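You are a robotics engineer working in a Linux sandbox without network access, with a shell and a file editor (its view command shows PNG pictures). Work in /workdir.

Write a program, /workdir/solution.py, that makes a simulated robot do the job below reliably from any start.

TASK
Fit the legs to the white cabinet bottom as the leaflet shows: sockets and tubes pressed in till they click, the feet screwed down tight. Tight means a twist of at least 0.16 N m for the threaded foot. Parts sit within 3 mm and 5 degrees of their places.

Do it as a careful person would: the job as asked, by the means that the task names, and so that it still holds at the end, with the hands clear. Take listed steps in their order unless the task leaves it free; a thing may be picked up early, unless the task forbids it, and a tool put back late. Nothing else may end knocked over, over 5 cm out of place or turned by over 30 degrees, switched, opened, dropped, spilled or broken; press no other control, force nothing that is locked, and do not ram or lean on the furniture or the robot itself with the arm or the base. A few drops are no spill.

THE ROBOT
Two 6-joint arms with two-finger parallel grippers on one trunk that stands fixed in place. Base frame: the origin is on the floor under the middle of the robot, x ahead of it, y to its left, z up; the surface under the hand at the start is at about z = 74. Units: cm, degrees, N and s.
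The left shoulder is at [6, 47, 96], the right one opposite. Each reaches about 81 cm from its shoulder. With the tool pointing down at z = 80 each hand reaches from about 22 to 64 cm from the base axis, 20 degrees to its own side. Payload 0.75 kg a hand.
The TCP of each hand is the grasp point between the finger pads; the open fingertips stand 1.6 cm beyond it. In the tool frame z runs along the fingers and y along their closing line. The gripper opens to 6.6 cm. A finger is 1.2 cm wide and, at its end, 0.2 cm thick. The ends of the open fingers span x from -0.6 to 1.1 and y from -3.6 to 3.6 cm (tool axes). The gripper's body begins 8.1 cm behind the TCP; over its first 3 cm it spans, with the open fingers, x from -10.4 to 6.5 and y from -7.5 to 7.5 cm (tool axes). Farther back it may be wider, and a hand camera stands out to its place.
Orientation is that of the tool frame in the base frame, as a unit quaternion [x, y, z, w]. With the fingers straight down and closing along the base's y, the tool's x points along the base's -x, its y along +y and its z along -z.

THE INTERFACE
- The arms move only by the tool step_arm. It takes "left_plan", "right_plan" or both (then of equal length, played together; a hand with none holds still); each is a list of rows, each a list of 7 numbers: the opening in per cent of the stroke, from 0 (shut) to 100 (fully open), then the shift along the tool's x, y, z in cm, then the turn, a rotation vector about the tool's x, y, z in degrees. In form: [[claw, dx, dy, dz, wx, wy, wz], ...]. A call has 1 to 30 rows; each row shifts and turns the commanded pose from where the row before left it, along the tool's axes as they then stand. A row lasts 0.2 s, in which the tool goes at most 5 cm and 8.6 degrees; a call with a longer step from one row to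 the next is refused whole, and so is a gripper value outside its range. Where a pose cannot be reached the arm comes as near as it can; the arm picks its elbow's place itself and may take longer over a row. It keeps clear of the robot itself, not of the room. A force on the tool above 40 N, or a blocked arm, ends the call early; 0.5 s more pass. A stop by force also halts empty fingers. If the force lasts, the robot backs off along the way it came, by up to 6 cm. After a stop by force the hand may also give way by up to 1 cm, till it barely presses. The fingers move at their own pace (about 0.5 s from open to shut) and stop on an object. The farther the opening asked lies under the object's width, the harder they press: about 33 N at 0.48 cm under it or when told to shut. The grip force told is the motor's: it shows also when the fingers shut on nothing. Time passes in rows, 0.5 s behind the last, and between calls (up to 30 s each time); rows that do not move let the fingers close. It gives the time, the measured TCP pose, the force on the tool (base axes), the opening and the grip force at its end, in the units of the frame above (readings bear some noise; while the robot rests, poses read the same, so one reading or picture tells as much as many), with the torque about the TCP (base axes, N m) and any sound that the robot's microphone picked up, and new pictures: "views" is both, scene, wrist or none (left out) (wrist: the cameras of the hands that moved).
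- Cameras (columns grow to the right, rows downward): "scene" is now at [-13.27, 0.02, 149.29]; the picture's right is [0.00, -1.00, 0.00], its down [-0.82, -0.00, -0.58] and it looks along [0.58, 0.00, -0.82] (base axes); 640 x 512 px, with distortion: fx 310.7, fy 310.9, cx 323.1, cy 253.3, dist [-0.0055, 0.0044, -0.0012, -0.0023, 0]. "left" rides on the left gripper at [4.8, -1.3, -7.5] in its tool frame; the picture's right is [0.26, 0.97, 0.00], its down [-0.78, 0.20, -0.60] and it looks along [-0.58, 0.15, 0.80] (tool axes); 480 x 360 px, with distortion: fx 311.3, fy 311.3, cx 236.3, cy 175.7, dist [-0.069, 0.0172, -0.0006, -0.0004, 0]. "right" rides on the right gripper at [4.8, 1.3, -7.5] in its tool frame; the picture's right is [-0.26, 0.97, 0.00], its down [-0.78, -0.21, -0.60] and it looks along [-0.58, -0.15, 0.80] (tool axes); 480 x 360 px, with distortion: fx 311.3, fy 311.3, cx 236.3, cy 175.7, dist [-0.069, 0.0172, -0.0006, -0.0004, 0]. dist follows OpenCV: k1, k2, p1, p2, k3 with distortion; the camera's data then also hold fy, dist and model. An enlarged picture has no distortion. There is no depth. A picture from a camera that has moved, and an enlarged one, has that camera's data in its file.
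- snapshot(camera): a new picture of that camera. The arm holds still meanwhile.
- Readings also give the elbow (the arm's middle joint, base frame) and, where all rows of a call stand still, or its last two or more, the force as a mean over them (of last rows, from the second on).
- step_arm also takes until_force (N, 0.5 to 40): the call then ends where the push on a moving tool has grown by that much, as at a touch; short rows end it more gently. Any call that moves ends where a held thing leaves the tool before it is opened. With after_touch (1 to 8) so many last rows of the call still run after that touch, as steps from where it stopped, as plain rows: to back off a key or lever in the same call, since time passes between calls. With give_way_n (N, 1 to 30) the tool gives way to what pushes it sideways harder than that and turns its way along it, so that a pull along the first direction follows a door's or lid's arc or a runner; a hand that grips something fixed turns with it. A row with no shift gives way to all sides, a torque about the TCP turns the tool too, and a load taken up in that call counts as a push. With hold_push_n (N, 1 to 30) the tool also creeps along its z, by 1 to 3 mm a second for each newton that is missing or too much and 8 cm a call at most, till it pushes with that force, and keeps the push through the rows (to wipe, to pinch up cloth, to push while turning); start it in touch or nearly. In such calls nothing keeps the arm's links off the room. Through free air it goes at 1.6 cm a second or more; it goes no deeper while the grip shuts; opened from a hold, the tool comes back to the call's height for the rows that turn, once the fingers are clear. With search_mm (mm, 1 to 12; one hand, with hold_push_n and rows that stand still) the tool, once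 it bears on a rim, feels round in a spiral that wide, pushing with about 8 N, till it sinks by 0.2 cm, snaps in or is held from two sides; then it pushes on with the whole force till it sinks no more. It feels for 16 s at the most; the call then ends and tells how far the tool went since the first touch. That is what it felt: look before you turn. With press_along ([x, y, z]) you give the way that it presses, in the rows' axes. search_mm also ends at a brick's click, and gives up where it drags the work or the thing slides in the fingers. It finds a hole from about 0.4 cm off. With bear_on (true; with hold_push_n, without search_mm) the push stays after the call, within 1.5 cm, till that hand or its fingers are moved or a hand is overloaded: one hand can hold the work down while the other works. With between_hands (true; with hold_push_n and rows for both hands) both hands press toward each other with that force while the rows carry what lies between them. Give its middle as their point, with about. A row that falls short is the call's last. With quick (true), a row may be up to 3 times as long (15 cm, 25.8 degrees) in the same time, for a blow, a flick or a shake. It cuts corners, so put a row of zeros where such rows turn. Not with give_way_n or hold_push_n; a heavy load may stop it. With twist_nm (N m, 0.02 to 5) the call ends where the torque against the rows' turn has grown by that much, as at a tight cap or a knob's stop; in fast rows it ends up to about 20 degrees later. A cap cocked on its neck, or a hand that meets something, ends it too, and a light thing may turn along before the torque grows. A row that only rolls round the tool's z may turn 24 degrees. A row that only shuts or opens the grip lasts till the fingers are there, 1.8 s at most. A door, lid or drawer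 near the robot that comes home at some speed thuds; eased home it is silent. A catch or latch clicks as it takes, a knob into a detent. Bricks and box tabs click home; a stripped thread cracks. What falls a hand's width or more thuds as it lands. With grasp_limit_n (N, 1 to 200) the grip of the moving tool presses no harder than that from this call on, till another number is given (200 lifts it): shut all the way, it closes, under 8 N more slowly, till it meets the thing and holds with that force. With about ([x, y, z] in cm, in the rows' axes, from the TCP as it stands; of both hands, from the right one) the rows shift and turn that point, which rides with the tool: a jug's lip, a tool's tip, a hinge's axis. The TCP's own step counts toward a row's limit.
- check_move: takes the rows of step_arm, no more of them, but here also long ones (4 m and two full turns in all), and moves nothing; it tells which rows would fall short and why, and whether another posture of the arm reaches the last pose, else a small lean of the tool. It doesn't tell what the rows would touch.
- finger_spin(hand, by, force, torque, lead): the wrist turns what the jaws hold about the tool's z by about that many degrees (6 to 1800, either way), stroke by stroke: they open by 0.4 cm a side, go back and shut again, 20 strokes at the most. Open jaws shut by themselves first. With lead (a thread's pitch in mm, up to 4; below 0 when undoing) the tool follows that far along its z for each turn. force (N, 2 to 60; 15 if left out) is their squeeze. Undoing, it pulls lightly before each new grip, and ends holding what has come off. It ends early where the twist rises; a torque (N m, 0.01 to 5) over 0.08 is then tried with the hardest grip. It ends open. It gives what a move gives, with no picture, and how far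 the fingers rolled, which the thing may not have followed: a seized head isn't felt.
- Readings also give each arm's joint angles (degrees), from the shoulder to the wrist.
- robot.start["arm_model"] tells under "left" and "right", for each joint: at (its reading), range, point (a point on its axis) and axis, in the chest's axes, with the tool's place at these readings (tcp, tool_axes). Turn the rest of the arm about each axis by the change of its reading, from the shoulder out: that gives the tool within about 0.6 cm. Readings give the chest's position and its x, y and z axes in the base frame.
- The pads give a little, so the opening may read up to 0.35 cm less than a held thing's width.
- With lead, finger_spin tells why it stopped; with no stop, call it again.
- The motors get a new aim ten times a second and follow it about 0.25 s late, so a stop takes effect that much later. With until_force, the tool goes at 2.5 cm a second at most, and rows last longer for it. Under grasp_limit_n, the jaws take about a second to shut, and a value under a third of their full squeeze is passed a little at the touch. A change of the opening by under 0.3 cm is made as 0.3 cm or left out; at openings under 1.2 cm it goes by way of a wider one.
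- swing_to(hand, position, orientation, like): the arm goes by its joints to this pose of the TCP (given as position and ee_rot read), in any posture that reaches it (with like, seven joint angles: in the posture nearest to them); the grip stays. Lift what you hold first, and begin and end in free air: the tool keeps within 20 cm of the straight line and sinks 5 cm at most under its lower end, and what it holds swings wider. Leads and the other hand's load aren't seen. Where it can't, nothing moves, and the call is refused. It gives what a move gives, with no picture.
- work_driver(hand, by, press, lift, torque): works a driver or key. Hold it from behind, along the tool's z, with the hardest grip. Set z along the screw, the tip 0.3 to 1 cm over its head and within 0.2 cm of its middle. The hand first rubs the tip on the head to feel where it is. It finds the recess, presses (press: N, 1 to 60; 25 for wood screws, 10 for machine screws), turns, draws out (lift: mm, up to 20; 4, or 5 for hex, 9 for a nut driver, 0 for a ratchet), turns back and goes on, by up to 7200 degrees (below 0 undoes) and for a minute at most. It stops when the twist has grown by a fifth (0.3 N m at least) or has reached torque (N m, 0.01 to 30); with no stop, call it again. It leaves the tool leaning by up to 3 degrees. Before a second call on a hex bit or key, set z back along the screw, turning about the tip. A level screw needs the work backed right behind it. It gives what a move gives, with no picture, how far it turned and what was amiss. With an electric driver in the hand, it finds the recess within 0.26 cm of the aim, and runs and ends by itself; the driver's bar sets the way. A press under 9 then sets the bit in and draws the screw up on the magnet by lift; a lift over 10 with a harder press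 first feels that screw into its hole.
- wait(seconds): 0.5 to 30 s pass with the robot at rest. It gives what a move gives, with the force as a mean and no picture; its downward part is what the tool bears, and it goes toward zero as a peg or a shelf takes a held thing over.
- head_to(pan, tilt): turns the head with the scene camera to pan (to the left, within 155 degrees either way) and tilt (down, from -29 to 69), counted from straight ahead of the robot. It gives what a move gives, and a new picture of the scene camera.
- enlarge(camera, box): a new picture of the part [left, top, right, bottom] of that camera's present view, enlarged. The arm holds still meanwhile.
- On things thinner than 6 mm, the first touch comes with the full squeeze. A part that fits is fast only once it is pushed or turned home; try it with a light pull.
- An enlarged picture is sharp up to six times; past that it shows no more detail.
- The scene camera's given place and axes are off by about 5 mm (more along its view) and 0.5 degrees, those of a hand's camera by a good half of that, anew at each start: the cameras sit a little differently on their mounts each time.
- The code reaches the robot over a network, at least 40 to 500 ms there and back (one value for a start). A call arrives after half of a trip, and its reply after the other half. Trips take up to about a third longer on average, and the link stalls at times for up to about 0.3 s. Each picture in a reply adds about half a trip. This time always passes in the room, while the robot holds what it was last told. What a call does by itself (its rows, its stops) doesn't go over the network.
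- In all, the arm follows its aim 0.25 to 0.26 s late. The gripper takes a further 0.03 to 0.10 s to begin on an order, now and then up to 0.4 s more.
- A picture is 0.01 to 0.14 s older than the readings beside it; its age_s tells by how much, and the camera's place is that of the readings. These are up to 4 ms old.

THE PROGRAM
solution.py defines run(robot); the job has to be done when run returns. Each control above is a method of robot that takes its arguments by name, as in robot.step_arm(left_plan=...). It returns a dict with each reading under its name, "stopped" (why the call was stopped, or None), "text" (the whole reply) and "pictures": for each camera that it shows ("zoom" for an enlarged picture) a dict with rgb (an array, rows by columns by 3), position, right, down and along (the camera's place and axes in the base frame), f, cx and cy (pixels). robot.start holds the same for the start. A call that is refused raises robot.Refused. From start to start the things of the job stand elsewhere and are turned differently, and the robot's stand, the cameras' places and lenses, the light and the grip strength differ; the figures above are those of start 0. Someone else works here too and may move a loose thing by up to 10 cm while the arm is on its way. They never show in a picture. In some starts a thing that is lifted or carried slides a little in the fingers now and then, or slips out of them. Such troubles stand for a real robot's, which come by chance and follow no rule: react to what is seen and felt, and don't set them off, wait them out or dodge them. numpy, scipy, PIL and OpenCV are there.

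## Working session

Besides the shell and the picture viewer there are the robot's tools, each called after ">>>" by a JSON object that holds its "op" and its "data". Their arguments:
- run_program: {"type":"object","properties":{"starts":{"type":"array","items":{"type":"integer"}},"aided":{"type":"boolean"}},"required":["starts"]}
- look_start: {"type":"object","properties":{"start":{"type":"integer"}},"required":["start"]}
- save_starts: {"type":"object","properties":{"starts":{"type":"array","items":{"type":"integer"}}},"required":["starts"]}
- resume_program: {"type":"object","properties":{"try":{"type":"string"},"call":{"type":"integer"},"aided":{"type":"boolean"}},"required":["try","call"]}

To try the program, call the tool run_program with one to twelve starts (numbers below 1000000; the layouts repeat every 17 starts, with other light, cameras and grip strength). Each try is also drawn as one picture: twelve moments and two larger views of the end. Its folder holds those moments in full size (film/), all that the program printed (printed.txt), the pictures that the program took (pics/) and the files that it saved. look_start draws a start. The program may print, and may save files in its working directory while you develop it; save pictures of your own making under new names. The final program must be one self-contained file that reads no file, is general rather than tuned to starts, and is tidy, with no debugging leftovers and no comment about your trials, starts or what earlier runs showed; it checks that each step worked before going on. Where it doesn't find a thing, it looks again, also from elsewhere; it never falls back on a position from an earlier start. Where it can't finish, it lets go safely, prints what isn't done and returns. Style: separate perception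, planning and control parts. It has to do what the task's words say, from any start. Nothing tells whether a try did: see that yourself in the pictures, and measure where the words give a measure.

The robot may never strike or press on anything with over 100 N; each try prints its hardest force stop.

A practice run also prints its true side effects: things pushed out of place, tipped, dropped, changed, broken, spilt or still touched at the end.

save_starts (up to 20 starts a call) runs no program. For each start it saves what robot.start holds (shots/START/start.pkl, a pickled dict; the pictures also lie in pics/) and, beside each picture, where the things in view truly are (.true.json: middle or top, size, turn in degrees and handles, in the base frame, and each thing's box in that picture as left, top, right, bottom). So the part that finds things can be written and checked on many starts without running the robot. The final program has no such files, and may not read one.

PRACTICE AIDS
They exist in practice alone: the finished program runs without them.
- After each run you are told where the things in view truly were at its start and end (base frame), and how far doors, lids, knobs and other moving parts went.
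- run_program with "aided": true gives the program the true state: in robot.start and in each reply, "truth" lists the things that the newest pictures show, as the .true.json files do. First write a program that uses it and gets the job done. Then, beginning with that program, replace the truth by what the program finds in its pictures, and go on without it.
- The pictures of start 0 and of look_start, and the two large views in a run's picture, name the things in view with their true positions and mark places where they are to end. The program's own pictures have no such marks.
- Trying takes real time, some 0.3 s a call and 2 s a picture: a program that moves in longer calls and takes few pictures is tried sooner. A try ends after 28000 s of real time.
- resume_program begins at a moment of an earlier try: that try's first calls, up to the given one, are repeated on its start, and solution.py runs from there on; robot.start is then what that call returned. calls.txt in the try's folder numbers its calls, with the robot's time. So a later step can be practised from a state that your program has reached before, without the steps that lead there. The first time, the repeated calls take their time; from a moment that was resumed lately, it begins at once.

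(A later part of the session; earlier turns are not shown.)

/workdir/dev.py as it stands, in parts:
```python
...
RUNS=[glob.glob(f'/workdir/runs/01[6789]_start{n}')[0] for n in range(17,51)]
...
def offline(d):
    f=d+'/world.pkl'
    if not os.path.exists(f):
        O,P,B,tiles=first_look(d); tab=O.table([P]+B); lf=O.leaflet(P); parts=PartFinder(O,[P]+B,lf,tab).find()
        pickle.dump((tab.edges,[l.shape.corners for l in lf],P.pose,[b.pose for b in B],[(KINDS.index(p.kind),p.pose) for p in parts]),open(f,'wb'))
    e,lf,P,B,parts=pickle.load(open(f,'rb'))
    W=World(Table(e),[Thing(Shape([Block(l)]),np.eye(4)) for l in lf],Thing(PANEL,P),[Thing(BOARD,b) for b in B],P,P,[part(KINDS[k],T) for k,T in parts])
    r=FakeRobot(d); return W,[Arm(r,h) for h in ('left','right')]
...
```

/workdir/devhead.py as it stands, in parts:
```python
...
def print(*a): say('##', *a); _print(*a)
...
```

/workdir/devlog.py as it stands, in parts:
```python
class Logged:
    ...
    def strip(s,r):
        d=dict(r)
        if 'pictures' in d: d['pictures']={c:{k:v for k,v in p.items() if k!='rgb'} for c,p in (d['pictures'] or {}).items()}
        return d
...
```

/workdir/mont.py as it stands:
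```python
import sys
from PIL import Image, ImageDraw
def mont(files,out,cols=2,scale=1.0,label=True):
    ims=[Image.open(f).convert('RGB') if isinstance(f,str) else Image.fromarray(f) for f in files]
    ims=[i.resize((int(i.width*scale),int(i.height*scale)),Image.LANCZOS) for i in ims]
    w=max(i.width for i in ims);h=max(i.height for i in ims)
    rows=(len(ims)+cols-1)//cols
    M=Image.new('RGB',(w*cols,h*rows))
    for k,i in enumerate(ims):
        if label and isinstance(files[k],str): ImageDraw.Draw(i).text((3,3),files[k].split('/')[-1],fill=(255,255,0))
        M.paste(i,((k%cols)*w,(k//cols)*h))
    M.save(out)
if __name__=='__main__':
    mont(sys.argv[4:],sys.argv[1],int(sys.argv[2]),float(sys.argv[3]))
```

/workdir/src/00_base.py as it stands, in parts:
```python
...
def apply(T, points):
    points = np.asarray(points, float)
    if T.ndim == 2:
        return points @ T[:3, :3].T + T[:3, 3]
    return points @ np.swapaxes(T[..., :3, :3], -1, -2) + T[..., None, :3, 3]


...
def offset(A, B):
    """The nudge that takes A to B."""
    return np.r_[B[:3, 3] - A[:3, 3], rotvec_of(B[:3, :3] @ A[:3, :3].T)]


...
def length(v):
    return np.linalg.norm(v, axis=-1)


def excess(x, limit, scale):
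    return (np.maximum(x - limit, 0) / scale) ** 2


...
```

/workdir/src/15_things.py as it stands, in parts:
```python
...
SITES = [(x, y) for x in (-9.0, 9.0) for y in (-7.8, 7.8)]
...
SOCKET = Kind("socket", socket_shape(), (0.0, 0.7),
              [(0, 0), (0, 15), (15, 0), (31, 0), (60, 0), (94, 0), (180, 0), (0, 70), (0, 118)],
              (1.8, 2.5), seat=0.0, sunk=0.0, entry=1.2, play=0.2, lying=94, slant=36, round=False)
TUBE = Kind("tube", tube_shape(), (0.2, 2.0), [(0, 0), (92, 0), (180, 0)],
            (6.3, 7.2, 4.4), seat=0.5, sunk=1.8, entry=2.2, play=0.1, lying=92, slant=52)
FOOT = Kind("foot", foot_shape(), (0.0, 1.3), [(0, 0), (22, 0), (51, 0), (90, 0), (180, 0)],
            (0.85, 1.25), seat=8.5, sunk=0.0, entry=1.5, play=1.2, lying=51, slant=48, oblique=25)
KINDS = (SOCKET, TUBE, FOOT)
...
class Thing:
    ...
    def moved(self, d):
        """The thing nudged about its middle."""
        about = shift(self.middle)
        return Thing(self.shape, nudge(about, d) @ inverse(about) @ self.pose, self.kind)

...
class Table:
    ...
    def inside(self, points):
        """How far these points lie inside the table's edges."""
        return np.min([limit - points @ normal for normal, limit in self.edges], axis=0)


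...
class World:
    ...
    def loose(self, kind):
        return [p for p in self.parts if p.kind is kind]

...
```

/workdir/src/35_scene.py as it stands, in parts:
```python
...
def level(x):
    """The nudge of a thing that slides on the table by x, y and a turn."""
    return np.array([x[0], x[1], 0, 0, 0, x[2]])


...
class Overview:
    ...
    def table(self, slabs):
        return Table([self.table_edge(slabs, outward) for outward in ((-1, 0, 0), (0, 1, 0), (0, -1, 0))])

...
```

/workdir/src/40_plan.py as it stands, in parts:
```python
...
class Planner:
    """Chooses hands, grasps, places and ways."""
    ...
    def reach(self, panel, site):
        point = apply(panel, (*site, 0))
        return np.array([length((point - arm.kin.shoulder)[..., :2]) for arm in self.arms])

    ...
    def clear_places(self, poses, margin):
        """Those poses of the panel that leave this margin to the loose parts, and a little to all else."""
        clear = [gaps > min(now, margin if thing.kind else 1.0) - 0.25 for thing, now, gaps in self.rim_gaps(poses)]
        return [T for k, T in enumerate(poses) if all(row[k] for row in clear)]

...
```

```bash
cd /workdir && cat > x3.py <<'EOF'
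from dev import *
import multiprocessing as mp
def one(k):
    W,arms=offline(RUNS[17+k]); PL=Planner(W,arms)
    W.parts=[p for k_ in KINDS for p in W.loose(k_)[:4]]
    W.parts=W.loose(FOOT)
    for s in SITES: W.legs[s]=[SOCKET,TUBE]
    home=W.panel; W.panel=home.moved(level((-6,0,0))); out=f'{k:2d}'
    for margin,turns in ((3,(0,-8,8)),(0,(0,-8,8)),(0,(0,-8,8,-16,16,-24,24)),(-2,(0,-8,8,-16,16,-24,24))):
        opts=[]
        for d in itertools.product(np.arange(0,-21,-1.),np.arange(-9,10,1.5),turns):
            end=home.moved(level(d)); sites=apply(end.pose,[(*s,0) for s in SITES])
            r=np.array([PL.reach(end.pose,s) for s in SITES]).min(1)
            if W.table.inside(sites).min()>margin and sites[:,0].min()>25:
                opts.append((excess(r,55,2).sum()+.05*length(np.array(d[:2]))+.05*abs(d[2]),d,end.pose))
        opts.sort(key=lambda o:o[:2]); T=PL.clear_places([o[2] for o in opts],2.5)[0]
        d=offset(home.pose,T)[[0,1,5]]; r=np.sort(np.array([PL.reach(T,s) for s in SITES]).min(1))[::-1][:2]
        out+=f' | {d.round(1)!s:20} {r.round(1)}'
    print(out,flush=True)
with mp.Pool(2) as P: P.map(one,range(17),1)
EOF
OMP_NUM_THREADS=1 python3 x3.py | sort -n; grep -h "panel 0" runs/02[4589]*/dev.txt | python3 -c "
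import sys,re,numpy as np
z=[(float(l.split()[3]),float(l.split('[')[1].split()[2].strip(']'))) for l in sys.stdin]
z=np.array(z); g=z[z[:,0]>.5]; print(len(g),np.percentile(np.abs(g[:,1]),[50,90,99,99.9,100]), np.percentile(g[:,0],[0,.1,1,5,50])); print(g[(np.abs(g[:,1])>.22)|(g[:,0]<.62)])"
```

```text
 0 | [-10.    1.5   0. ]  [57.8 57. ] | [-13.    1.5   0. ]  [55.6 54.7] | [-13.    1.5   0. ]  [55.6 54.7] | [-14.   0.   0.]     [55.1 53.8]
 1 | [-9.   4.5  0. ]     [55.  53.6] | [-9.   4.5  0. ]     [55.  53.6] | [-9.   4.5  0. ]     [55.  53.6] | [-9.   4.5  0. ]     [55.  53.6]
 2 | [-10.   6.   0.]     [59.4 49.1] | [-13.   6.   0.]     [57.2 47.3] | [-13.   6.   0.]     [57.2 47.3] | [-15.   6.   0.]     [55.8 46.3]
 3 | [-6.  0.  0.]        [57.4 54.9] | [-9.  0.  0.]        [55.4 52.8] | [-9.  0.  0.]        [55.4 52.8] | [-9.  0.  0.]        [55.4 52.8]
 4 | [-9.  3.  0.]        [55.3 54. ] | [-9.  3.  0.]        [55.3 54. ] | [-9.  3.  0.]        [55.3 54. ] | [-9.  3.  0.]        [55.3 54. ]
 5 | [-10.    1.5   0. ]  [61.9 61.3] | [-13.    1.5   0. ]  [59.5 58.9] | [-13.    1.5   0. ]  [59.5 58.9] | [-15.    1.5   0. ]  [58.  57.4]
 6 | [-6. -3.  8.]        [66.7 58.9] | [-10.    7.5   8. ]  [61.7 61.3] | [-10.    7.5   8. ]  [61.7 61.3] | [-12.    7.5   8. ]  [60.2 59.7]
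 7 | [-9. -6.  0.]        [55.  45.8] | [-9. -6.  0.]        [55.  45.8] | [-9. -6.  0.]        [55.  45.8] | [-9. -6.  0.]        [55.  45.8]
 8 | [-9.  0.  0.]        [54.7 54.6] | [-9.  0.  0.]        [54.7 54.6] | [-9.  0.  0.]        [54.7 54.6] | [-9.  0.  0.]        [54.7 54.6]
 9 | [-10.   6.   0.]     [56.1 50.7] | [-12.   6.   0.]     [54.8 49.3] | [-12.   6.   0.]     [54.8 49.3] | [-12.   6.   0.]     [54.8 49.3]
10 | [-8.  6. -8.]        [63.9 53.5] | [-11.   -7.5  -8. ]  [59.3 59. ] | [-12.   -4.5 -16. ]  [58.9 57.9] | [-14.   -4.5 -16. ]  [57.5 56.4]
11 | [-9.  0.  0.]        [54.9 53.9] | [-9.  0.  0.]        [54.9 53.9] | [-9.  0.  0.]        [54.9 53.9] | [-9.  0.  0.]        [54.9 53.9]
12 | [-9.  6.  0.]        [60.1 54. ] | [-12.   6.   0.]     [58.  51.7] | [-12.   6.   0.]     [58.  51.7] | [-13.  -6.   0.]     [55.3 46. ]
13 | [-8.  6.  0.]        [55.  45.1] | [-8.  6.  0.]        [55.  45.1] | [-8.  6.  0.]        [55.  45.1] | [-8.  6.  0.]        [55.  45.1]
14 | [-8.   4.5  0. ]     [55.1 54.4] | [-8.   4.5  0. ]     [55.1 54.4] | [-8.   4.5  0. ]     [55.1 54.4] | [-8.   4.5  0. ]     [55.1 54.4]
15 | [-10.   6.   0.]     [60.  54.9] | [-13.   6.   0.]     [57.9 52.6] | [-13.   6.   0.]     [57.9 52.6] | [-15.   6.   0.]     [56.5 51.1]
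16 | [-13.   -4.5   0. ]  [56.7 56.6] | [-15.   -4.5   0. ]  [55.3 55.2] | [-15.   -4.5   0. ]  [55.3 55.2] | [-15.   -4.5   0. ]  [55.3 55.2]
1697 [0.01    0.04    0.09    0.63304 0.76   ] [0.51    0.53392 0.63    0.69    0.77   ]
[[ 0.6  -0.1 ]
 [ 0.51 -0.08]
 [ 0.55  0.01]
 [ 0.54  0.09]
 [ 0.83  0.63]
 [ 0.83 -0.76]
 [ 0.61 -0.02]
 [ 0.52  0.04]
 [ 0.57 -0.05]
 [ 0.77  0.64]
 [ 0.61  0.06]]
```

```bash
cd /workdir; ls; wc -l src/*.py; ls runs 2>/dev/null | tail -5
```

```text
V.pkl
an1.py
an10.py
an11.py
an2.py
an3.py
an4.py
an5.py
an6.py
an7.py
an8.py
an9.py
body_hf.pkl
build.py
cal1.pkl
cal1.py
cal2.py
cals.pkl
dev.py
devhead.py
devlog.py
dims.py
dims2.py
e1.py
e2.py
e3.py
e4.py
e5.py
e6.py
ed.py
exp
exphead.py
fm.py
fr1.py
jumps.py
kick.py
kin.py
lay.py
lay2.py
mk.py
mont.py
o1.txt
o2.txt
old
ov.py
pics
runs
scan.py
shots
show.py
solution.py
src
st1.py
st2.py
start0
t.py
t2.py
t2x.py
t3.py
t4.py
tr.py
tt.py
v
w.py
x1.py
x2.py
x3.py
   164 src/00_base.py
   118 src/10_shape.py
   229 src/15_things.py
    51 src/17_hand.py
   187 src/20_fit.py
    43 src/30_calib.py
   172 src/35_scene.py
   119 src/36_parts.py
   135 src/38_wrist.py
   160 src/39_eyes.py
   448 src/40_plan.py
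   151 src/50_arm.py
   375 src/60_moves.py
   268 src/70_job.py
  2620 total
028_start57
029_start27
029_start32
029_start53
029_start57
```

```bash
cd /workdir; cat src/70_job.py
```

```text
# ======================================================================================
# Control: the job
# ======================================================================================


class Job:
    """Decides what is to be done next, and keeps count of what is done."""

    def __init__(self, robot):
        self.robot = robot
        self.arms = [Arm(robot, name) for name in ("left", "right")]
        self.eyes = Eyes(robot)
        self.world = self.planner = self.fitter = None

    def attempt(self, step, *arguments):
        """Whether the step went through without a setback."""
        try:
            step(*arguments)
        except (Setback, self.robot.Refused) as why:
            print(why)
            setback()  #DEV
            return False
        return True

    # ---- getting ready

    def prepare(self):
        """Finds the things and calibrates the arms; False if that does not work."""
        for arm in self.arms:
            arm.follow([PARKED], pace=1.3)
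            arm.anchor()
        self.world = self.eyes.first_look()
        if self.world is None:
            return False
        self.planner = Planner(self.world, self.arms)
        self.fitter = Fitter(self.eyes, self.planner)
        return all(any(self.attempt(self.calibrate, arm) for _ in range(4)) for arm in self.arms)

    def calibrate(self, arm):
        before = self.world.slabs
        arm.cal.forget()
        for q in self.planner.viewpoints(arm, 9):
            self.fitter.travel(arm, q)
            self.eyes.calibrate(arm)
        self.fitter.park(arm)
        self.eyes.survey()
        say(arm.name, "cal", arm.cal.x)  #DEV
        if any(length(a.middle - b.middle) > 0.3 for a, b in zip(before, self.world.slabs)):
            raise Setback(f"things were moved while the {arm.name} hand looked round")
        if len(arm.cal.views) < 6:
            raise Setback(f"the {arm.name} hand saw too little")

    # ---- bringing parts

    def stands_in(self, site, kind):
        """Whether a closer look shows such a part in this open site; it is then the pending one."""
        if self.fitter.look_into(site, kind):
            self.world.pending = site
        return self.world.pending is not None

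    def search(self, kind):
        """Looks for a part that the scene camera does not show: in the open sites, then all over the table."""
        world = self.world
        if any(self.stands_in(site, kind) or world.loose(kind) for site in world.open_sites(kind)):
            return
        self.eyes.doubted.clear()
        for arm in self.arms:
            self.clear_hands()
            for q in self.planner.patrol(arm):
                self.fitter.travel(arm, q, STROKE)
                self.eyes.scan(arm)
                if world.loose(kind):
                    self.clear_hands()
                    return self.bring(kind)
        raise Setback(f"no loose {kind.name} is seen")

    def next_site(self, kind):
        """The far sites come first, so that no leg stands in the way; but the very first is a near one."""
        world, sites = self.world, self.world.open_sites(kind)
        if kind is SOCKET and len(sites) == len(SITES):
            return min(sites, key=lambda site: self.planner.route(world.loose(kind), site).pick.cost
                       + self.planner.reach(world.panel.pose, site).min() / 5)
        if kind is FOOT and len(sites) > 1:
            sites.remove(self.planner.last_foot()[0])
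        return max(sites, key=lambda site: self.planner.reach(world.panel.pose, site).min())

    def urgent(self, kind):
        """The loose parts that would be harder to get at later."""
        world = self.world
        if kind is TUBE:
            return [p for p in world.loose(kind) if world.panel.distance(p.middle) < 6]
        if kind is FOOT and world.missing(kind) > 1 and world.loose(kind):
            last = self.planner.last_foot()[1]
            return [p for p in world.loose(kind) if p is not last]
        return []

    def next_route(self, kind, site):
        """What lies on the site comes first, then what was set down for a new grasp, then what is urgent."""
        world, planner = self.world, self.planner
        in_the_way = world.near(site, 5.5)[:1]
        if in_the_way:
            return planner.route(in_the_way, site if in_the_way[0].kind is kind else None)
        staged = [p for p in world.loose(kind) if world.staged and length(p.middle - world.staged.middle) < 2]
        for parts in (staged, self.urgent(kind)):
            if parts and (route := planner.route(parts, site)).pick.cost < 45:
                return route
        return planner.route(world.loose(kind), site)

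    def bring(self, kind):
        """Takes one part one step nearer to its place."""
        world, fitter = self.world, self.fitter
        site = self.next_site(kind)
        if any(p.kind is kind and p.tilt < 10 for p in world.near(site, 1.5)):
            if self.stands_in(site, kind) or not world.loose(kind):
                return
            self.clear_hands()
        route = self.next_route(kind, site)
        pick = route.pick
        say(f"{kind.name} at {pick.thing.middle} tilt {pick.thing.tilt:.0f} to {site} by {pick.arm.name} cost {pick.cost:.1f}")  #DEV
        if not np.isfinite(pick.cost):
            raise Setback(f"no {kind.name} can be brought to its place")
        arm = fitter.pick_up(route)
        place = self.planner.best_place(arm, arm.load.kind, arm.load.pose, route.targets)
        if place.target and place.target.site:
            place = fitter.sight_site(arm, place.target)
        if not np.isfinite(place.cost):
            raise Setback(f"the {kind.name} cannot be put in as it is held")
        say(f"   place {place.target.site or place.pose[:3, 3]} cost {place.cost:.1f}")  #DEV
        if place.target.site is None:
            return fitter.put_down(arm, place)
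        for hand in self.arms:
            hand.clicked = False
        fitter.insert(arm, place)
        world.pending, arm.load = site, None
        slanted = lean(arm.tool) > max(25, lean(self.planner.top_hold(kind, site).tool) + 10)
        if kind is FOOT or (slanted and not arm.clicked):
            fitter.let_go(arm, place.opening)
            self.fasten(kind)
        else:
            self.press_home(arm, place.opening)

    # ---- making them fast

    def note_fast(self):
        world = self.world
        kind = world.next_kind(world.pending)
        world.legs[world.pending].append(kind)
        world.pending = None
        print(f"{kind.name} {len(SITES) - world.missing(kind)} is fast")

    def press_home(self, arm, opening, seated=False):
        """Presses the pending part in. One that is seen to be seated and stands a full push needs no new click."""
        world, site = self.world, self.world.pending
        kind, tool = world.next_kind(site), arm.tool
        hardest = self.fitter.press(arm, site)
        if not (arm.clicked or (seated and hardest > 32)):
            self.planner.failed.append(tool)
            self.fitter.let_go(arm, opening)
            raise Setback(f"the {kind.name} did not click")
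        self.note_fast()
        if kind is SOCKET and world.missing(kind) == len(SITES) - 1:
            self.fitter.slide_panel(arm, site, self.planner.working_places())
        self.fitter.let_go(arm, opening)

    def fasten(self, kind):
        """Makes the pending part fast."""
        site = self.world.pending
        if kind is FOOT:
            self.fitter.screw(site)
            self.note_fast()
        else:
            pick = self.fitter.take_hold(site, kind)
            height = pick.thing.pose[2, 3] - self.world.seat(site, kind)[2, 3]
            self.press_home(pick.arm, pick.opening, seated=height < 0.1)

    def review(self):
        """After something was heard to come off: strikes out the parts that are no longer in their places."""
        self.world.pending = None
        for site, kinds in self.world.legs.items():
            while kinds and not self.fitter.look_into(site, kinds[-1]):
                print(f"a {kinds.pop().name} has come off")
        for arm in self.arms:
            arm.popped = False

    def handles(self):
        """The parts by which the panel can be held, each with its site; feet only once all of them are on."""
        world = self.world
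        return [(kinds[-1], site) for site, kinds in world.legs.items()
                if kinds and site != world.pending and not (FOOT in kinds and world.missing(FOOT))]

    def shift_panel(self, find_places, *arguments):
        """Slides the panel to the best of the places that `find_places` tells, by the handle that gets it there.
        A foot that has served as the handle has to be tightened again."""
        world, planner, places = self.world, self.planner, find_places(*arguments)
        holds = [(planner.top_hold(kind, site), kind, site) for kind, site in self.handles()]
        holds.sort(key=lambda hold: hold[0].cost + 15 * (hold[1] is FOOT and planner.unscrews(hold[2])))
        ways = ((goal, kind, site) for goal in places for hold, kind, site in holds
                if np.isfinite(hold.cost) and planner.can_slide(hold.arm, hold.tool, goal))
        goal, kind, site = next(ways, (world.panel.pose, None, None))
        if world.panel.apart(goal) > NEAR_ENOUGH:
            pick = self.fitter.take_hold(site, kind)
            if kind is FOOT:
                world.legs[site].pop()
                world.pending = site
            self.fitter.slide_panel(pick.arm, site, places)
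            self.fitter.let_go(pick.arm, pick.opening)

    # ---- the whole

    def clear_hand(self, arm):
        """Sets down what the hand holds, and takes it away from the table."""
        if arm.load:
            kind = arm.load.kind
            stages = self.planner.stages(kind, [], False) + self.planner.stages(kind, [], True)
            place = self.planner.best_place(arm, kind, arm.load.pose, stages)
            if place.target:
                self.fitter.put_down(arm, place)
        if arm.opening == 0 and arm.gap > 1:
            self.fitter.let_go(arm, min(arm.gap + 1.5, STROKE))
        self.fitter.park(arm)

    def clear_hands(self):
        for arm in self.arms:
            any(self.attempt(self.clear_hand, arm) for _ in range(3))

    def choices(self, stuck):
        """The steps that may come next, in order of preference: each with its arguments and how often to try it."""
        world, planner = self.world, self.planner
        if any(arm.popped for arm in self.arms):
            yield (self.review,), 2
        kind = next((kind for kind in KINDS if world.missing(kind)), None)
        homeward = world.missing(FOOT) <= 1
        next_parts = [] if world.pending else self.urgent(kind) or world.loose(kind)
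        if self.handles() and not homeward and (stuck or (next_parts and all(map(planner.cramped, next_parts)))):
            yield (self.shift_panel, planner.working_places, kind), 2
        if self.handles() and world.astray(world.home if homeward else world.bench) > (3 if kind else 4.2):
          if not (homeward and kind and DEV.get('skip')):  #DEV
            yield (self.shift_panel, planner.home_places if homeward else planner.working_places), 3
        if world.pending:
            yield (self.fasten, world.next_kind(world.pending)), 8
        elif kind:
            yield ((self.bring, kind), 16) if world.loose(kind) else ((self.search, kind), 3)

    def work(self):
        """Takes step after step, with a new look at the table after each, till nothing is left to try."""
        counts, setbacks = defaultdict(Counter), 0
        while True:
            tried = counts[len(self.world.fitted())]
            step = next((step for step, most in self.choices(setbacks > 2) if tried[step] < most), None)
            if step is None:
                return
            tried[step] += 1
            setbacks = 0 if self.attempt(*step) else setbacks + 1
            self.clear_hands()
            self.eyes.survey()


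def run(robot):
    job = Job(robot)
    if not job.prepare():
        print("not done: no part is fitted, since the cabinet bottom could not be made out")
        return
    job.work()
    world = job.world
    left = [f"{world.missing(kind)} x {kind.name} not fitted" for kind in KINDS if world.missing(kind)]
    if world.astray(world.home) > 5:
        left.append("the cabinet bottom is not back in its place")
    print("not done: " + ", ".join(left) if left else "all four legs are fitted")
```

```bash
cd /workdir; cat src/60_moves.py
```

```text
# ======================================================================================
# Control: the steps of the work
# ======================================================================================

PARKED = np.array([-25.0, -16.0, 110.0, 0.0, 86.0, 0.0])
DOWN = (0, 0, -0.5, 0, 0, 0)
NEAR_ENOUGH = 1.2       # to its goal, for the panel to be left as it lies
THREAD = 0.4            # cm a turn
DOWN_WITHIN = 0.2       # a foot that is seen so near to its seat may be at its thread's end
RUNNING = 0.16          # N m: the most that the wrist reads while a foot turns freely
TIGHT = RUNNING + 0.17

# Where a part is tried till it goes in, from its place as it is seen: how far, and which way.
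TRIES = [(0, 0), (0, 0), (0.15, 0), (0.15, 120), (0.15, 240), (0, 0), (0.15, 60), (0.15, 180), (0.15, 300),
         (0.3, 30), (0.3, 150), (0.3, 270)]


def up(T, height):
    return shift(0, 0, height) @ T


class Fitter:
    """Picks parts up, puts them down, and makes them fast."""

    def __init__(self, eyes, planner):
        self.eyes, self.planner, self.world = eyes, planner, planner.world

    # ---- getting about

    def check(self, arm, stopped):
        if arm.load and not arm.grips(arm.load.kind):
            kind, arm.load = arm.load.kind, None
            raise Setback(f"the {kind.name} slipped out of the {arm.name} hand")
        if stopped:
            raise Setback(f"the {arm.name} arm was stopped: {stopped}")

    def travel(self, arm, goal, opening=None):
        """Goes through free air to this posture."""
        if not np.isfinite(goal).all():
            raise Setback(f"a pose is out of the {arm.name} arm's reach")
        balls = hand_balls(STROKE)
        if arm.load:
            corners = arm.load.corners[::2]
            balls = np.vstack([hand_balls(arm.load.kind.width), np.c_[corners, np.zeros(len(corners))]])
        if arm.adrift:
            arm.line(up(arm.tool, 3), pace=0.4)
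            arm.anchor()
        for k, leg in enumerate(self.planner.way(arm, goal, balls)):
            self.check(arm, arm.follow(leg, opening if k else None, pace=1.0 if arm.load else 1.2))
        if opening not in (None, arm.opening):
            arm.grip(opening)

    def move(self, arm, tool, pace=0.5):
        self.check(arm, arm.line(tool, pace=pace))

    def retreat(self, arm, tool, pace=0.5):
        """Moves away from the work, and more slowly if the joints' friction sets off a stop."""
        self.check(arm, arm.line(tool, pace=pace) and arm.line(tool, pace=0.15))

    def park(self, arm):
        if arm.adrift or np.abs(arm.q - PARKED).max() > 4:
            self.travel(arm, PARKED)
            arm.anchor()

    def let_go(self, arm, opening):
        """Opens the hand, a little at first so that the part comes to rest, and draws it back."""
        arm.load = None
        arm.grip(min(arm.gap + 0.6, STROKE), grasp_limit_n=200)
        arm.grip(max(opening, arm.opening))
        self.retreat(arm, backed(arm.tool))

    # ---- picking up

    def roll(self, pick):
        """Rolls a lying tube aside between the fingertips."""
        arm, tool = pick.arm, self.planner.straddle(pick.arm, pick.thing)
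        if tool is None:
            self.planner.failed.append(pick.tool)
            raise Setback("the tube cannot be reached")
        self.travel(arm, arm.cal.joints(up(tool, 3)), CAGE)
        self.move(arm, up(tool, 1))
        self.move(arm, tool, 0.2)
        say("   straddle", offset(tool, arm.tool))  #DEV
        self.move(arm, shift(pick.roll + 0.3 * unit(pick.roll)) @ tool, 0.1)
        say("   rolled", offset(tool, arm.tool), "wanted", pick.roll)  #DEV
        self.retreat(arm, up(arm.tool, 3))
        rolled = pick.thing.moved(np.r_[pick.roll, 0, 0, 0])
        self.world.parts[self.world.parts.index(pick.thing)] = rolled
        return rolled

    def close_on(self, pick):
        """From just over a part: comes down round it and shuts the hand."""
        arm = pick.arm
        stopped = arm.line(backed(pick.tool, 3.5), opening=pick.opening, pace=0.6) or arm.line(pick.tool, pace=0.3)
        if not stopped and length(offset(pick.tool, arm.tool)[:3]) > 0.3:
            stopped = arm.line(shift(offset(arm.tool, pick.tool)[:3].clip(-0.3, 0.3)) @ pick.tool, pace=0.3)
        say("   at grasp", offset(pick.tool, arm.tool), "F", arm.force)  #DEV
        arrived = not stopped and (inverse(arm.tool) @ pick.tool)[2, 3] < 0.5
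        if not arrived or arm.grip(0, grasp_limit_n=200) or not arm.grips(pick.thing.kind):
            self.planner.failed.append(pick.tool)
            arm.grip(pick.opening)
            self.retreat(arm, backed(arm.tool))
            raise Setback(f"the {arm.name} hand did not get hold of the {pick.thing.kind.name}")

    def lift(self, pick):
        """Lifts the gripped part; but sets it back if it stood in a site and the panel comes along."""
        arm, start = pick.arm, pick.arm.tool
        arm.load = part(pick.thing.kind, inverse(pick.grasp))
        self.world.parts.remove(pick.thing)
        self.retreat(arm, up(start, LIFT))
        picture = arm.look()
        self.eyes.load(arm, picture)
        if not all(self.eyes.panel(arm, picture, site, lately=True) for site in self.world.sites_near(pick.thing, 2.5)):
            self.planner.failed.append(start)
            self.retreat(arm, start, 0.2)
            self.let_go(arm, pick.opening)
            raise Setback(f"the {pick.thing.kind.name} does not come free of the panel")

    def pick_up(self, route):
        pick, arm = route.pick, route.pick.arm
        onward, rolls = {arm: route.onward[arm]}, 0
        for _ in range(5):
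            self.travel(arm, arm.cal.joints(backed(pick.tool)), pick.opening)
            seen = self.eyes.part(arm, pick.thing)
            if seen is None or seen.kind is not pick.thing.kind:
                raise Setback(f"the {pick.thing.kind.name} is not where it was seen")
            before, pick = pick, self.planner.best_pick([seen], onward, near=pick.tool)
            say(f"   pick cost {pick.cost:.1f} lean {lean(pick.tool):.0f} roll {pick.roll} opening {pick.opening:.1f}")  #DEV
            if not np.isfinite(pick.cost):
                break
            if pick.roll.any() and rolls < 2:
                pick, rolls = replace(pick, thing=self.roll(pick), roll=np.zeros(3)), rolls + 1
            elif length(offset(before.tool, pick.tool)[:3]) < 2.5 and turning(before.tool, pick.tool) < 22:
                pick = replace(pick, roll=np.zeros(3))
                self.close_on(pick)
                self.lift(pick)
                return arm
        self.planner.failed.append(route.pick.tool)
        raise Setback(f"no grasp was found for the {pick.thing.kind.name}")

    # ---- putting down

    def put_down(self, arm, place):
        """Sets the part down for a new grasp."""
        kind = arm.load.kind
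        self.travel(arm, arm.cal.joints(up(place.pose @ inverse(arm.load.pose), LIFT)))
        self.eyes.load(arm, arm.look())
        tool = aligned(place.pose, arm.carried) @ inverse(arm.load.pose)
        self.move(arm, up(tool, 1.2))
        self.move(arm, up(tool, -0.25), 0.2)
        say("   put", offset(tool, arm.tool), "F", arm.force)  #DEV
        self.world.staged = part(kind, place.pose)
        self.world.parts.append(self.world.staged)
        self.let_go(arm, place.opening)

    # ---- putting in

    def sight_site(self, arm, target):
        """Brings the part near its site, so that the camera sees both; tells how it can be put in there."""
        kind, site = arm.load.kind, target.site

        def best_place():
            return self.planner.best_place(arm, kind, arm.load.pose, [self.planner.site_target(kind, site)])

        for surveys in range(3):
            place = best_place()
            if not np.isfinite(place.cost):
                return place
            tool = place.pose @ inverse(arm.load.pose)
            self.travel(arm, arm.cal.joints(self.planner.beside(arm, up(tool, kind.entry + HOVER))))
            picture = arm.look()
            if self.eyes.load(arm, picture) and self.eyes.panel(arm, picture, site, strict=not surveys):
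                return best_place()
            self.travel(arm, self.planner.aside(arm))
            self.eyes.survey(parts=False)
            if length(self.world.seat(site, kind)[:3, 3] - place.pose[:3, 3]) < 1.2:
                self.planner.failed.append(tool)
        raise Setback(f"the {kind.name}'s place was not found")

    def close_in(self, arm, tool, height, bias):
        """Lets the load down in short steps till it hangs at this height over where it is with this tool pose;
        tells by how much the aim has to be off for that, or None if something is in the way."""
        def miss():
            return ((arm.tool - tool) @ arm.load.pose)[:3, 3]

        for _ in range(9):
            over = miss()[2] - height
            if over < 0.16:
                break
            if over > 0.8 and bias[2] < -0.4:
                return None
            wanted = height + over * (0.55 if length(miss()[:2]) < 0.1 or over > 0.6 else 0.75) - 0.05
            self.move(arm, shift(bias) @ up(tool, wanted), 0.15)
            bias = bias - 0.6 * (miss() - wanted * UP).clip(-0.25, 0.25)
            say("     down", miss(), "bias", bias)  #DEV
        return bias

    def insert(self, arm, place):
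        """Feels the part into its place, where it then lies loose."""
        kind, site, bias = arm.load.kind, place.target.site, np.zeros(3)
        depth, tool = kind.entry - kind.play, place.pose @ inverse(arm.load.pose)

        def miss():
            return arm.carried.pose[:3, 3] - self.world.seat(site, kind)[:3, 3]

        self.travel(arm, arm.cal.joints(up(tool, kind.entry + 1.5)))
        self.world.handled = site
        for distance, way in TRIES:
            arm.anchor()
            picture = arm.look()
            self.eyes.load(arm, picture)
            if not self.eyes.panel(arm, picture, site, lately=True):
                raise Setback("the panel is not where it was seen")
            tool = aligned(self.world.seat(site, kind), arm.carried) @ inverse(arm.load.pose)
            tool = shift(distance * turn("z", way)[:3, 0]) @ tool
            bias = self.close_in(arm, tool, kind.entry, bias * (1, 1, 0))
            if bias is None:
                self.world.pending = site
                self.retreat(arm, up(arm.tool, 2))
                break
            say("   near", miss())  #DEV
            self.move(arm, shift(bias) @ up(tool, kind.entry - min(0.65, depth + 0.25)), 0.12)
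            say("   probe", miss(), "F", arm.force)  #DEV
            if miss()[2] < kind.entry - min(0.28, 0.6 * depth):
                if miss()[2] > kind.play + 0.15:
                    self.move(arm, up(arm.tool, kind.play - miss()[2] - 0.1), 0.2)
                say("   in", miss(), "F", arm.force)  #DEV
                if self.eyes.panel(arm, arm.look(), site, lately=True) and length(miss()[:2]) < 0.6:
                    return
            self.retreat(arm, up(arm.tool, kind.entry + 1.1 - miss()[2]), 0.3)
        self.planner.failed.append(tool)
        raise Setback(f"the {kind.name} did not go in")

    def press(self, arm, site):
        """Presses the held part straight down, harder and harder, till it clicks; tells the greatest force."""
        point, rest, hardest = apply(self.world.panel.pose, (*site, 0)), arm.slack(DOWN), 0.0
        for push in (6, 12, 17, 21, 25, 28, 31, 34, 37, 41, 46, 52):
            stopped = arm.clicked or arm.send([rest + arm.lead(point, push)] * 2)
            hardest = max(hardest, arm.force[2])
            say(f"   press {push}", arm.tool[:3, 3] - point, "F", arm.force)  #DEV
            if stopped or arm.clicked:
                break
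        arm.send([arm.slack((0,) * 6) + arm.lead(point, 3)] * 2)
        return hardest

    def gauge(self, arm, site, kind, lately=False):
        """How high over its seat the part stands that the hand sees in this site; None if none stands in it."""
        picture = arm.look()
        if not self.eyes.panel(arm, picture, site, lately):
            raise Setback("the panel is not where it was seen")
        height = self.eyes.height(arm, picture, site, kind, lately)
        if height is None and not lately and kind not in self.world.legs[site]:
            self.eyes.stray(arm, site, kind)
        return height

    def inspect(self, arm, goal, opening, site, kind):
        """Brings one hand over a site, and gauges the part there."""
        for other in self.planner.arms:
            if other is not arm:
                self.park(other)
        self.travel(arm, arm.cal.joints(goal), opening)
        arm.anchor()
        return self.gauge(arm, site, kind)

    def look_into(self, site, kind):
        """The most upright grasp of the part that stands in this site, with the hand over it; None if none does."""
        pick = self.planner.top_hold(kind, site)
        if not np.isfinite(pick.cost):
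            raise Setback(f"the {kind.name}'s place cannot be reached")
        height = self.inspect(pick.arm, backed(pick.tool), pick.opening, site, kind)
        if height is None:
            return None
        return replace(pick, thing=part(kind, up(self.world.seat(site, kind), np.clip(height, 0, kind.entry))))

    def take_hold(self, site, kind):
        pick = self.look_into(site, kind)
        if pick is None:
            raise Setback(f"the {kind.name} is not in its place")
        self.close_on(pick)
        self.world.handled = site
        return pick

    def drag(self, arm, site, goal):
        """Slides the held panel a short way, and looks how it has followed; False if it cannot go on."""
        world = self.world
        grip, gap = inverse(world.panel.pose) @ arm.tool, arm.gap
        stopped = arm.line(goal @ grip, pace=0.35)
        say("   slide", offset(goal @ grip, arm.tool), "F", arm.force)  #DEV
        arm.send([arm.slack((0,) * 6)] * 2)
        world.panel = world.panel.toward(arm.tool @ inverse(grip), 1)
        return self.eyes.panel(arm, arm.look(), site) and not stopped and abs(arm.gap - gap) < 0.5

    def slide_panel(self, arm, site, places):
        """Slides the panel, which the hand holds by a leg, to the first of these poses that it can.
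        The leg turns a little in the grip, so it goes in short passes."""
        world = self.world
        world.handled = site
        for _ in range(2):
            start = world.panel
            goal = next((T for T in places if self.planner.can_slide(arm, arm.tool, T)), start.pose)
            far = start.apart(goal)
            say("   goal", offset(world.panel.pose, goal))  #DEV
            shares = np.linspace(0, 1, int(far / 4) + 2)[1:]
            if far < NEAR_ENOUGH or not all(self.drag(arm, site, start.toward(goal, share).pose) for share in shares):
                break
        world.bench = world.panel.pose

    # ---- screwing

    def tighten(self, arm, axis):
        """Leans into the thread with a firm grip; True once the foot stands against a twist that makes it tight."""
        arm.send([arm.aim] * 3, 0, grasp_limit_n=200)
        held, felt = False, [0.0]
        for twist in (0.25, 0.35, 0.45, 0.45) * arm.grips(FOOT):
            before = arm.tool
            lead = arm.lead(axis, 7, twist)
            arm.send([arm.q + lag(arm.q, (lead / 0.15).clip(-1, 1)) + lead] * 3)
            gone = -offset(before, arm.tool)[5]
            say(f"   tighten gone {gone:.2f} torque {arm.torque} F {arm.force} moved {offset(before, arm.tool)[:3]}")  #DEV
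            felt.append(arm.torque[2])
            held = felt[-1] > TIGHT and (gone < 0.8 or felt[-2] > TIGHT)
            if held or arm.adrift or (len(felt) > 2 and max(felt) < RUNNING):
                break
        if not arm.adrift:
            arm.send([arm.slack((0,) * 6)] * 2)
        return held

    def stroke(self, arm, tools, heights):
        """Turns the foot through these tool poses with a grip that slips before anything is forced;
        tells through how many it went, and whether it came to the thread's end."""
        path = arm.cal.joints(tools)
        arm.send([arm.aim] * 6, 0, grasp_limit_n=9)
        if not arm.grips(FOOT):
            return 0, False
        free = max(np.sum(heights > DOWN_WITHIN) - 1, 0)
        marks = sorted({0, *range(free, len(path) - 3, 8), len(path) - 1})
        for first, last in zip(marks, marks[1:]):
            low = heights[last] <= DOWN_WITHIN
            stopped = arm.follow(path[first + 1:last + 1], **({"twist_nm": 0.14} if low else {}))
            say(f"   turn {first}-{last} miss {offset(tools[last], arm.tool)} torque {arm.torque} F {arm.force} gap {arm.gap}")  #DEV
            if stopped or (low and arm.torque[2] > RUNNING):
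                return first + np.argmin(turning(arm.tool, tools[first:last + 1])), True
        return len(path) - 1, heights[0] < DOWN_WITHIN

    def screw(self, site):
        """Screws down the foot that lies in the tube at this site, and sees after each stroke how far it has come."""
        arm, sweep = self.planner.strokes(self.world.seat(site, FOOT))
        if arm is None:
            raise Setback("the foot cannot be reached")
        over = [backed(up(self.world.seat(site, FOOT), FOOT.play) @ sweep[0], d) for d in (3, 2, 1, 0)]
        goal = next((tool for tool in over if np.isfinite(strain(arm, tool))), over[-1])
        height = self.inspect(arm, goal, STROKE, site, FOOT)
        self.world.handled = site
        turned, ended = 0, False
        while height is not None and turned < 2200:
            seat = self.world.seat(site, FOOT)
            heights = np.clip(height, 0, FOOT.play) - THREAD * SWEEP_STEP * np.arange(len(sweep)) / 360
            heights = heights[heights > -0.07].clip(min=0)
            tools = np.array([up(seat, z) @ tool for z, tool in zip(heights, sweep)])
            self.move(arm, tools[0], 0.3)
            if not (ended and height < DOWN_WITHIN):
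                gone, ended = self.stroke(arm, tools, heights)
            elif self.tighten(arm, seat[:3, 3]):
                return self.let_go(arm, STROKE)
            else:
                gone, ended = 0, False
            turned += max(gone * SWEEP_STEP, 40)
            say(f"   stroke {gone * SWEEP_STEP} total {turned}")  #DEV
            arm.grip(STROKE, grasp_limit_n=200)
            back = up(seat, heights[0] + 0.8) @ sweep[gone::-1]
            self.check(arm, arm.follow(arm.cal.joints(back), pace=1.3))
            arm.anchor()
            height = self.gauge(arm, site, FOOT, lately=True)
        self.retreat(arm, backed(arm.tool))
        raise Setback("the foot is not in its place" if height is None else "the foot does not get tight")
```

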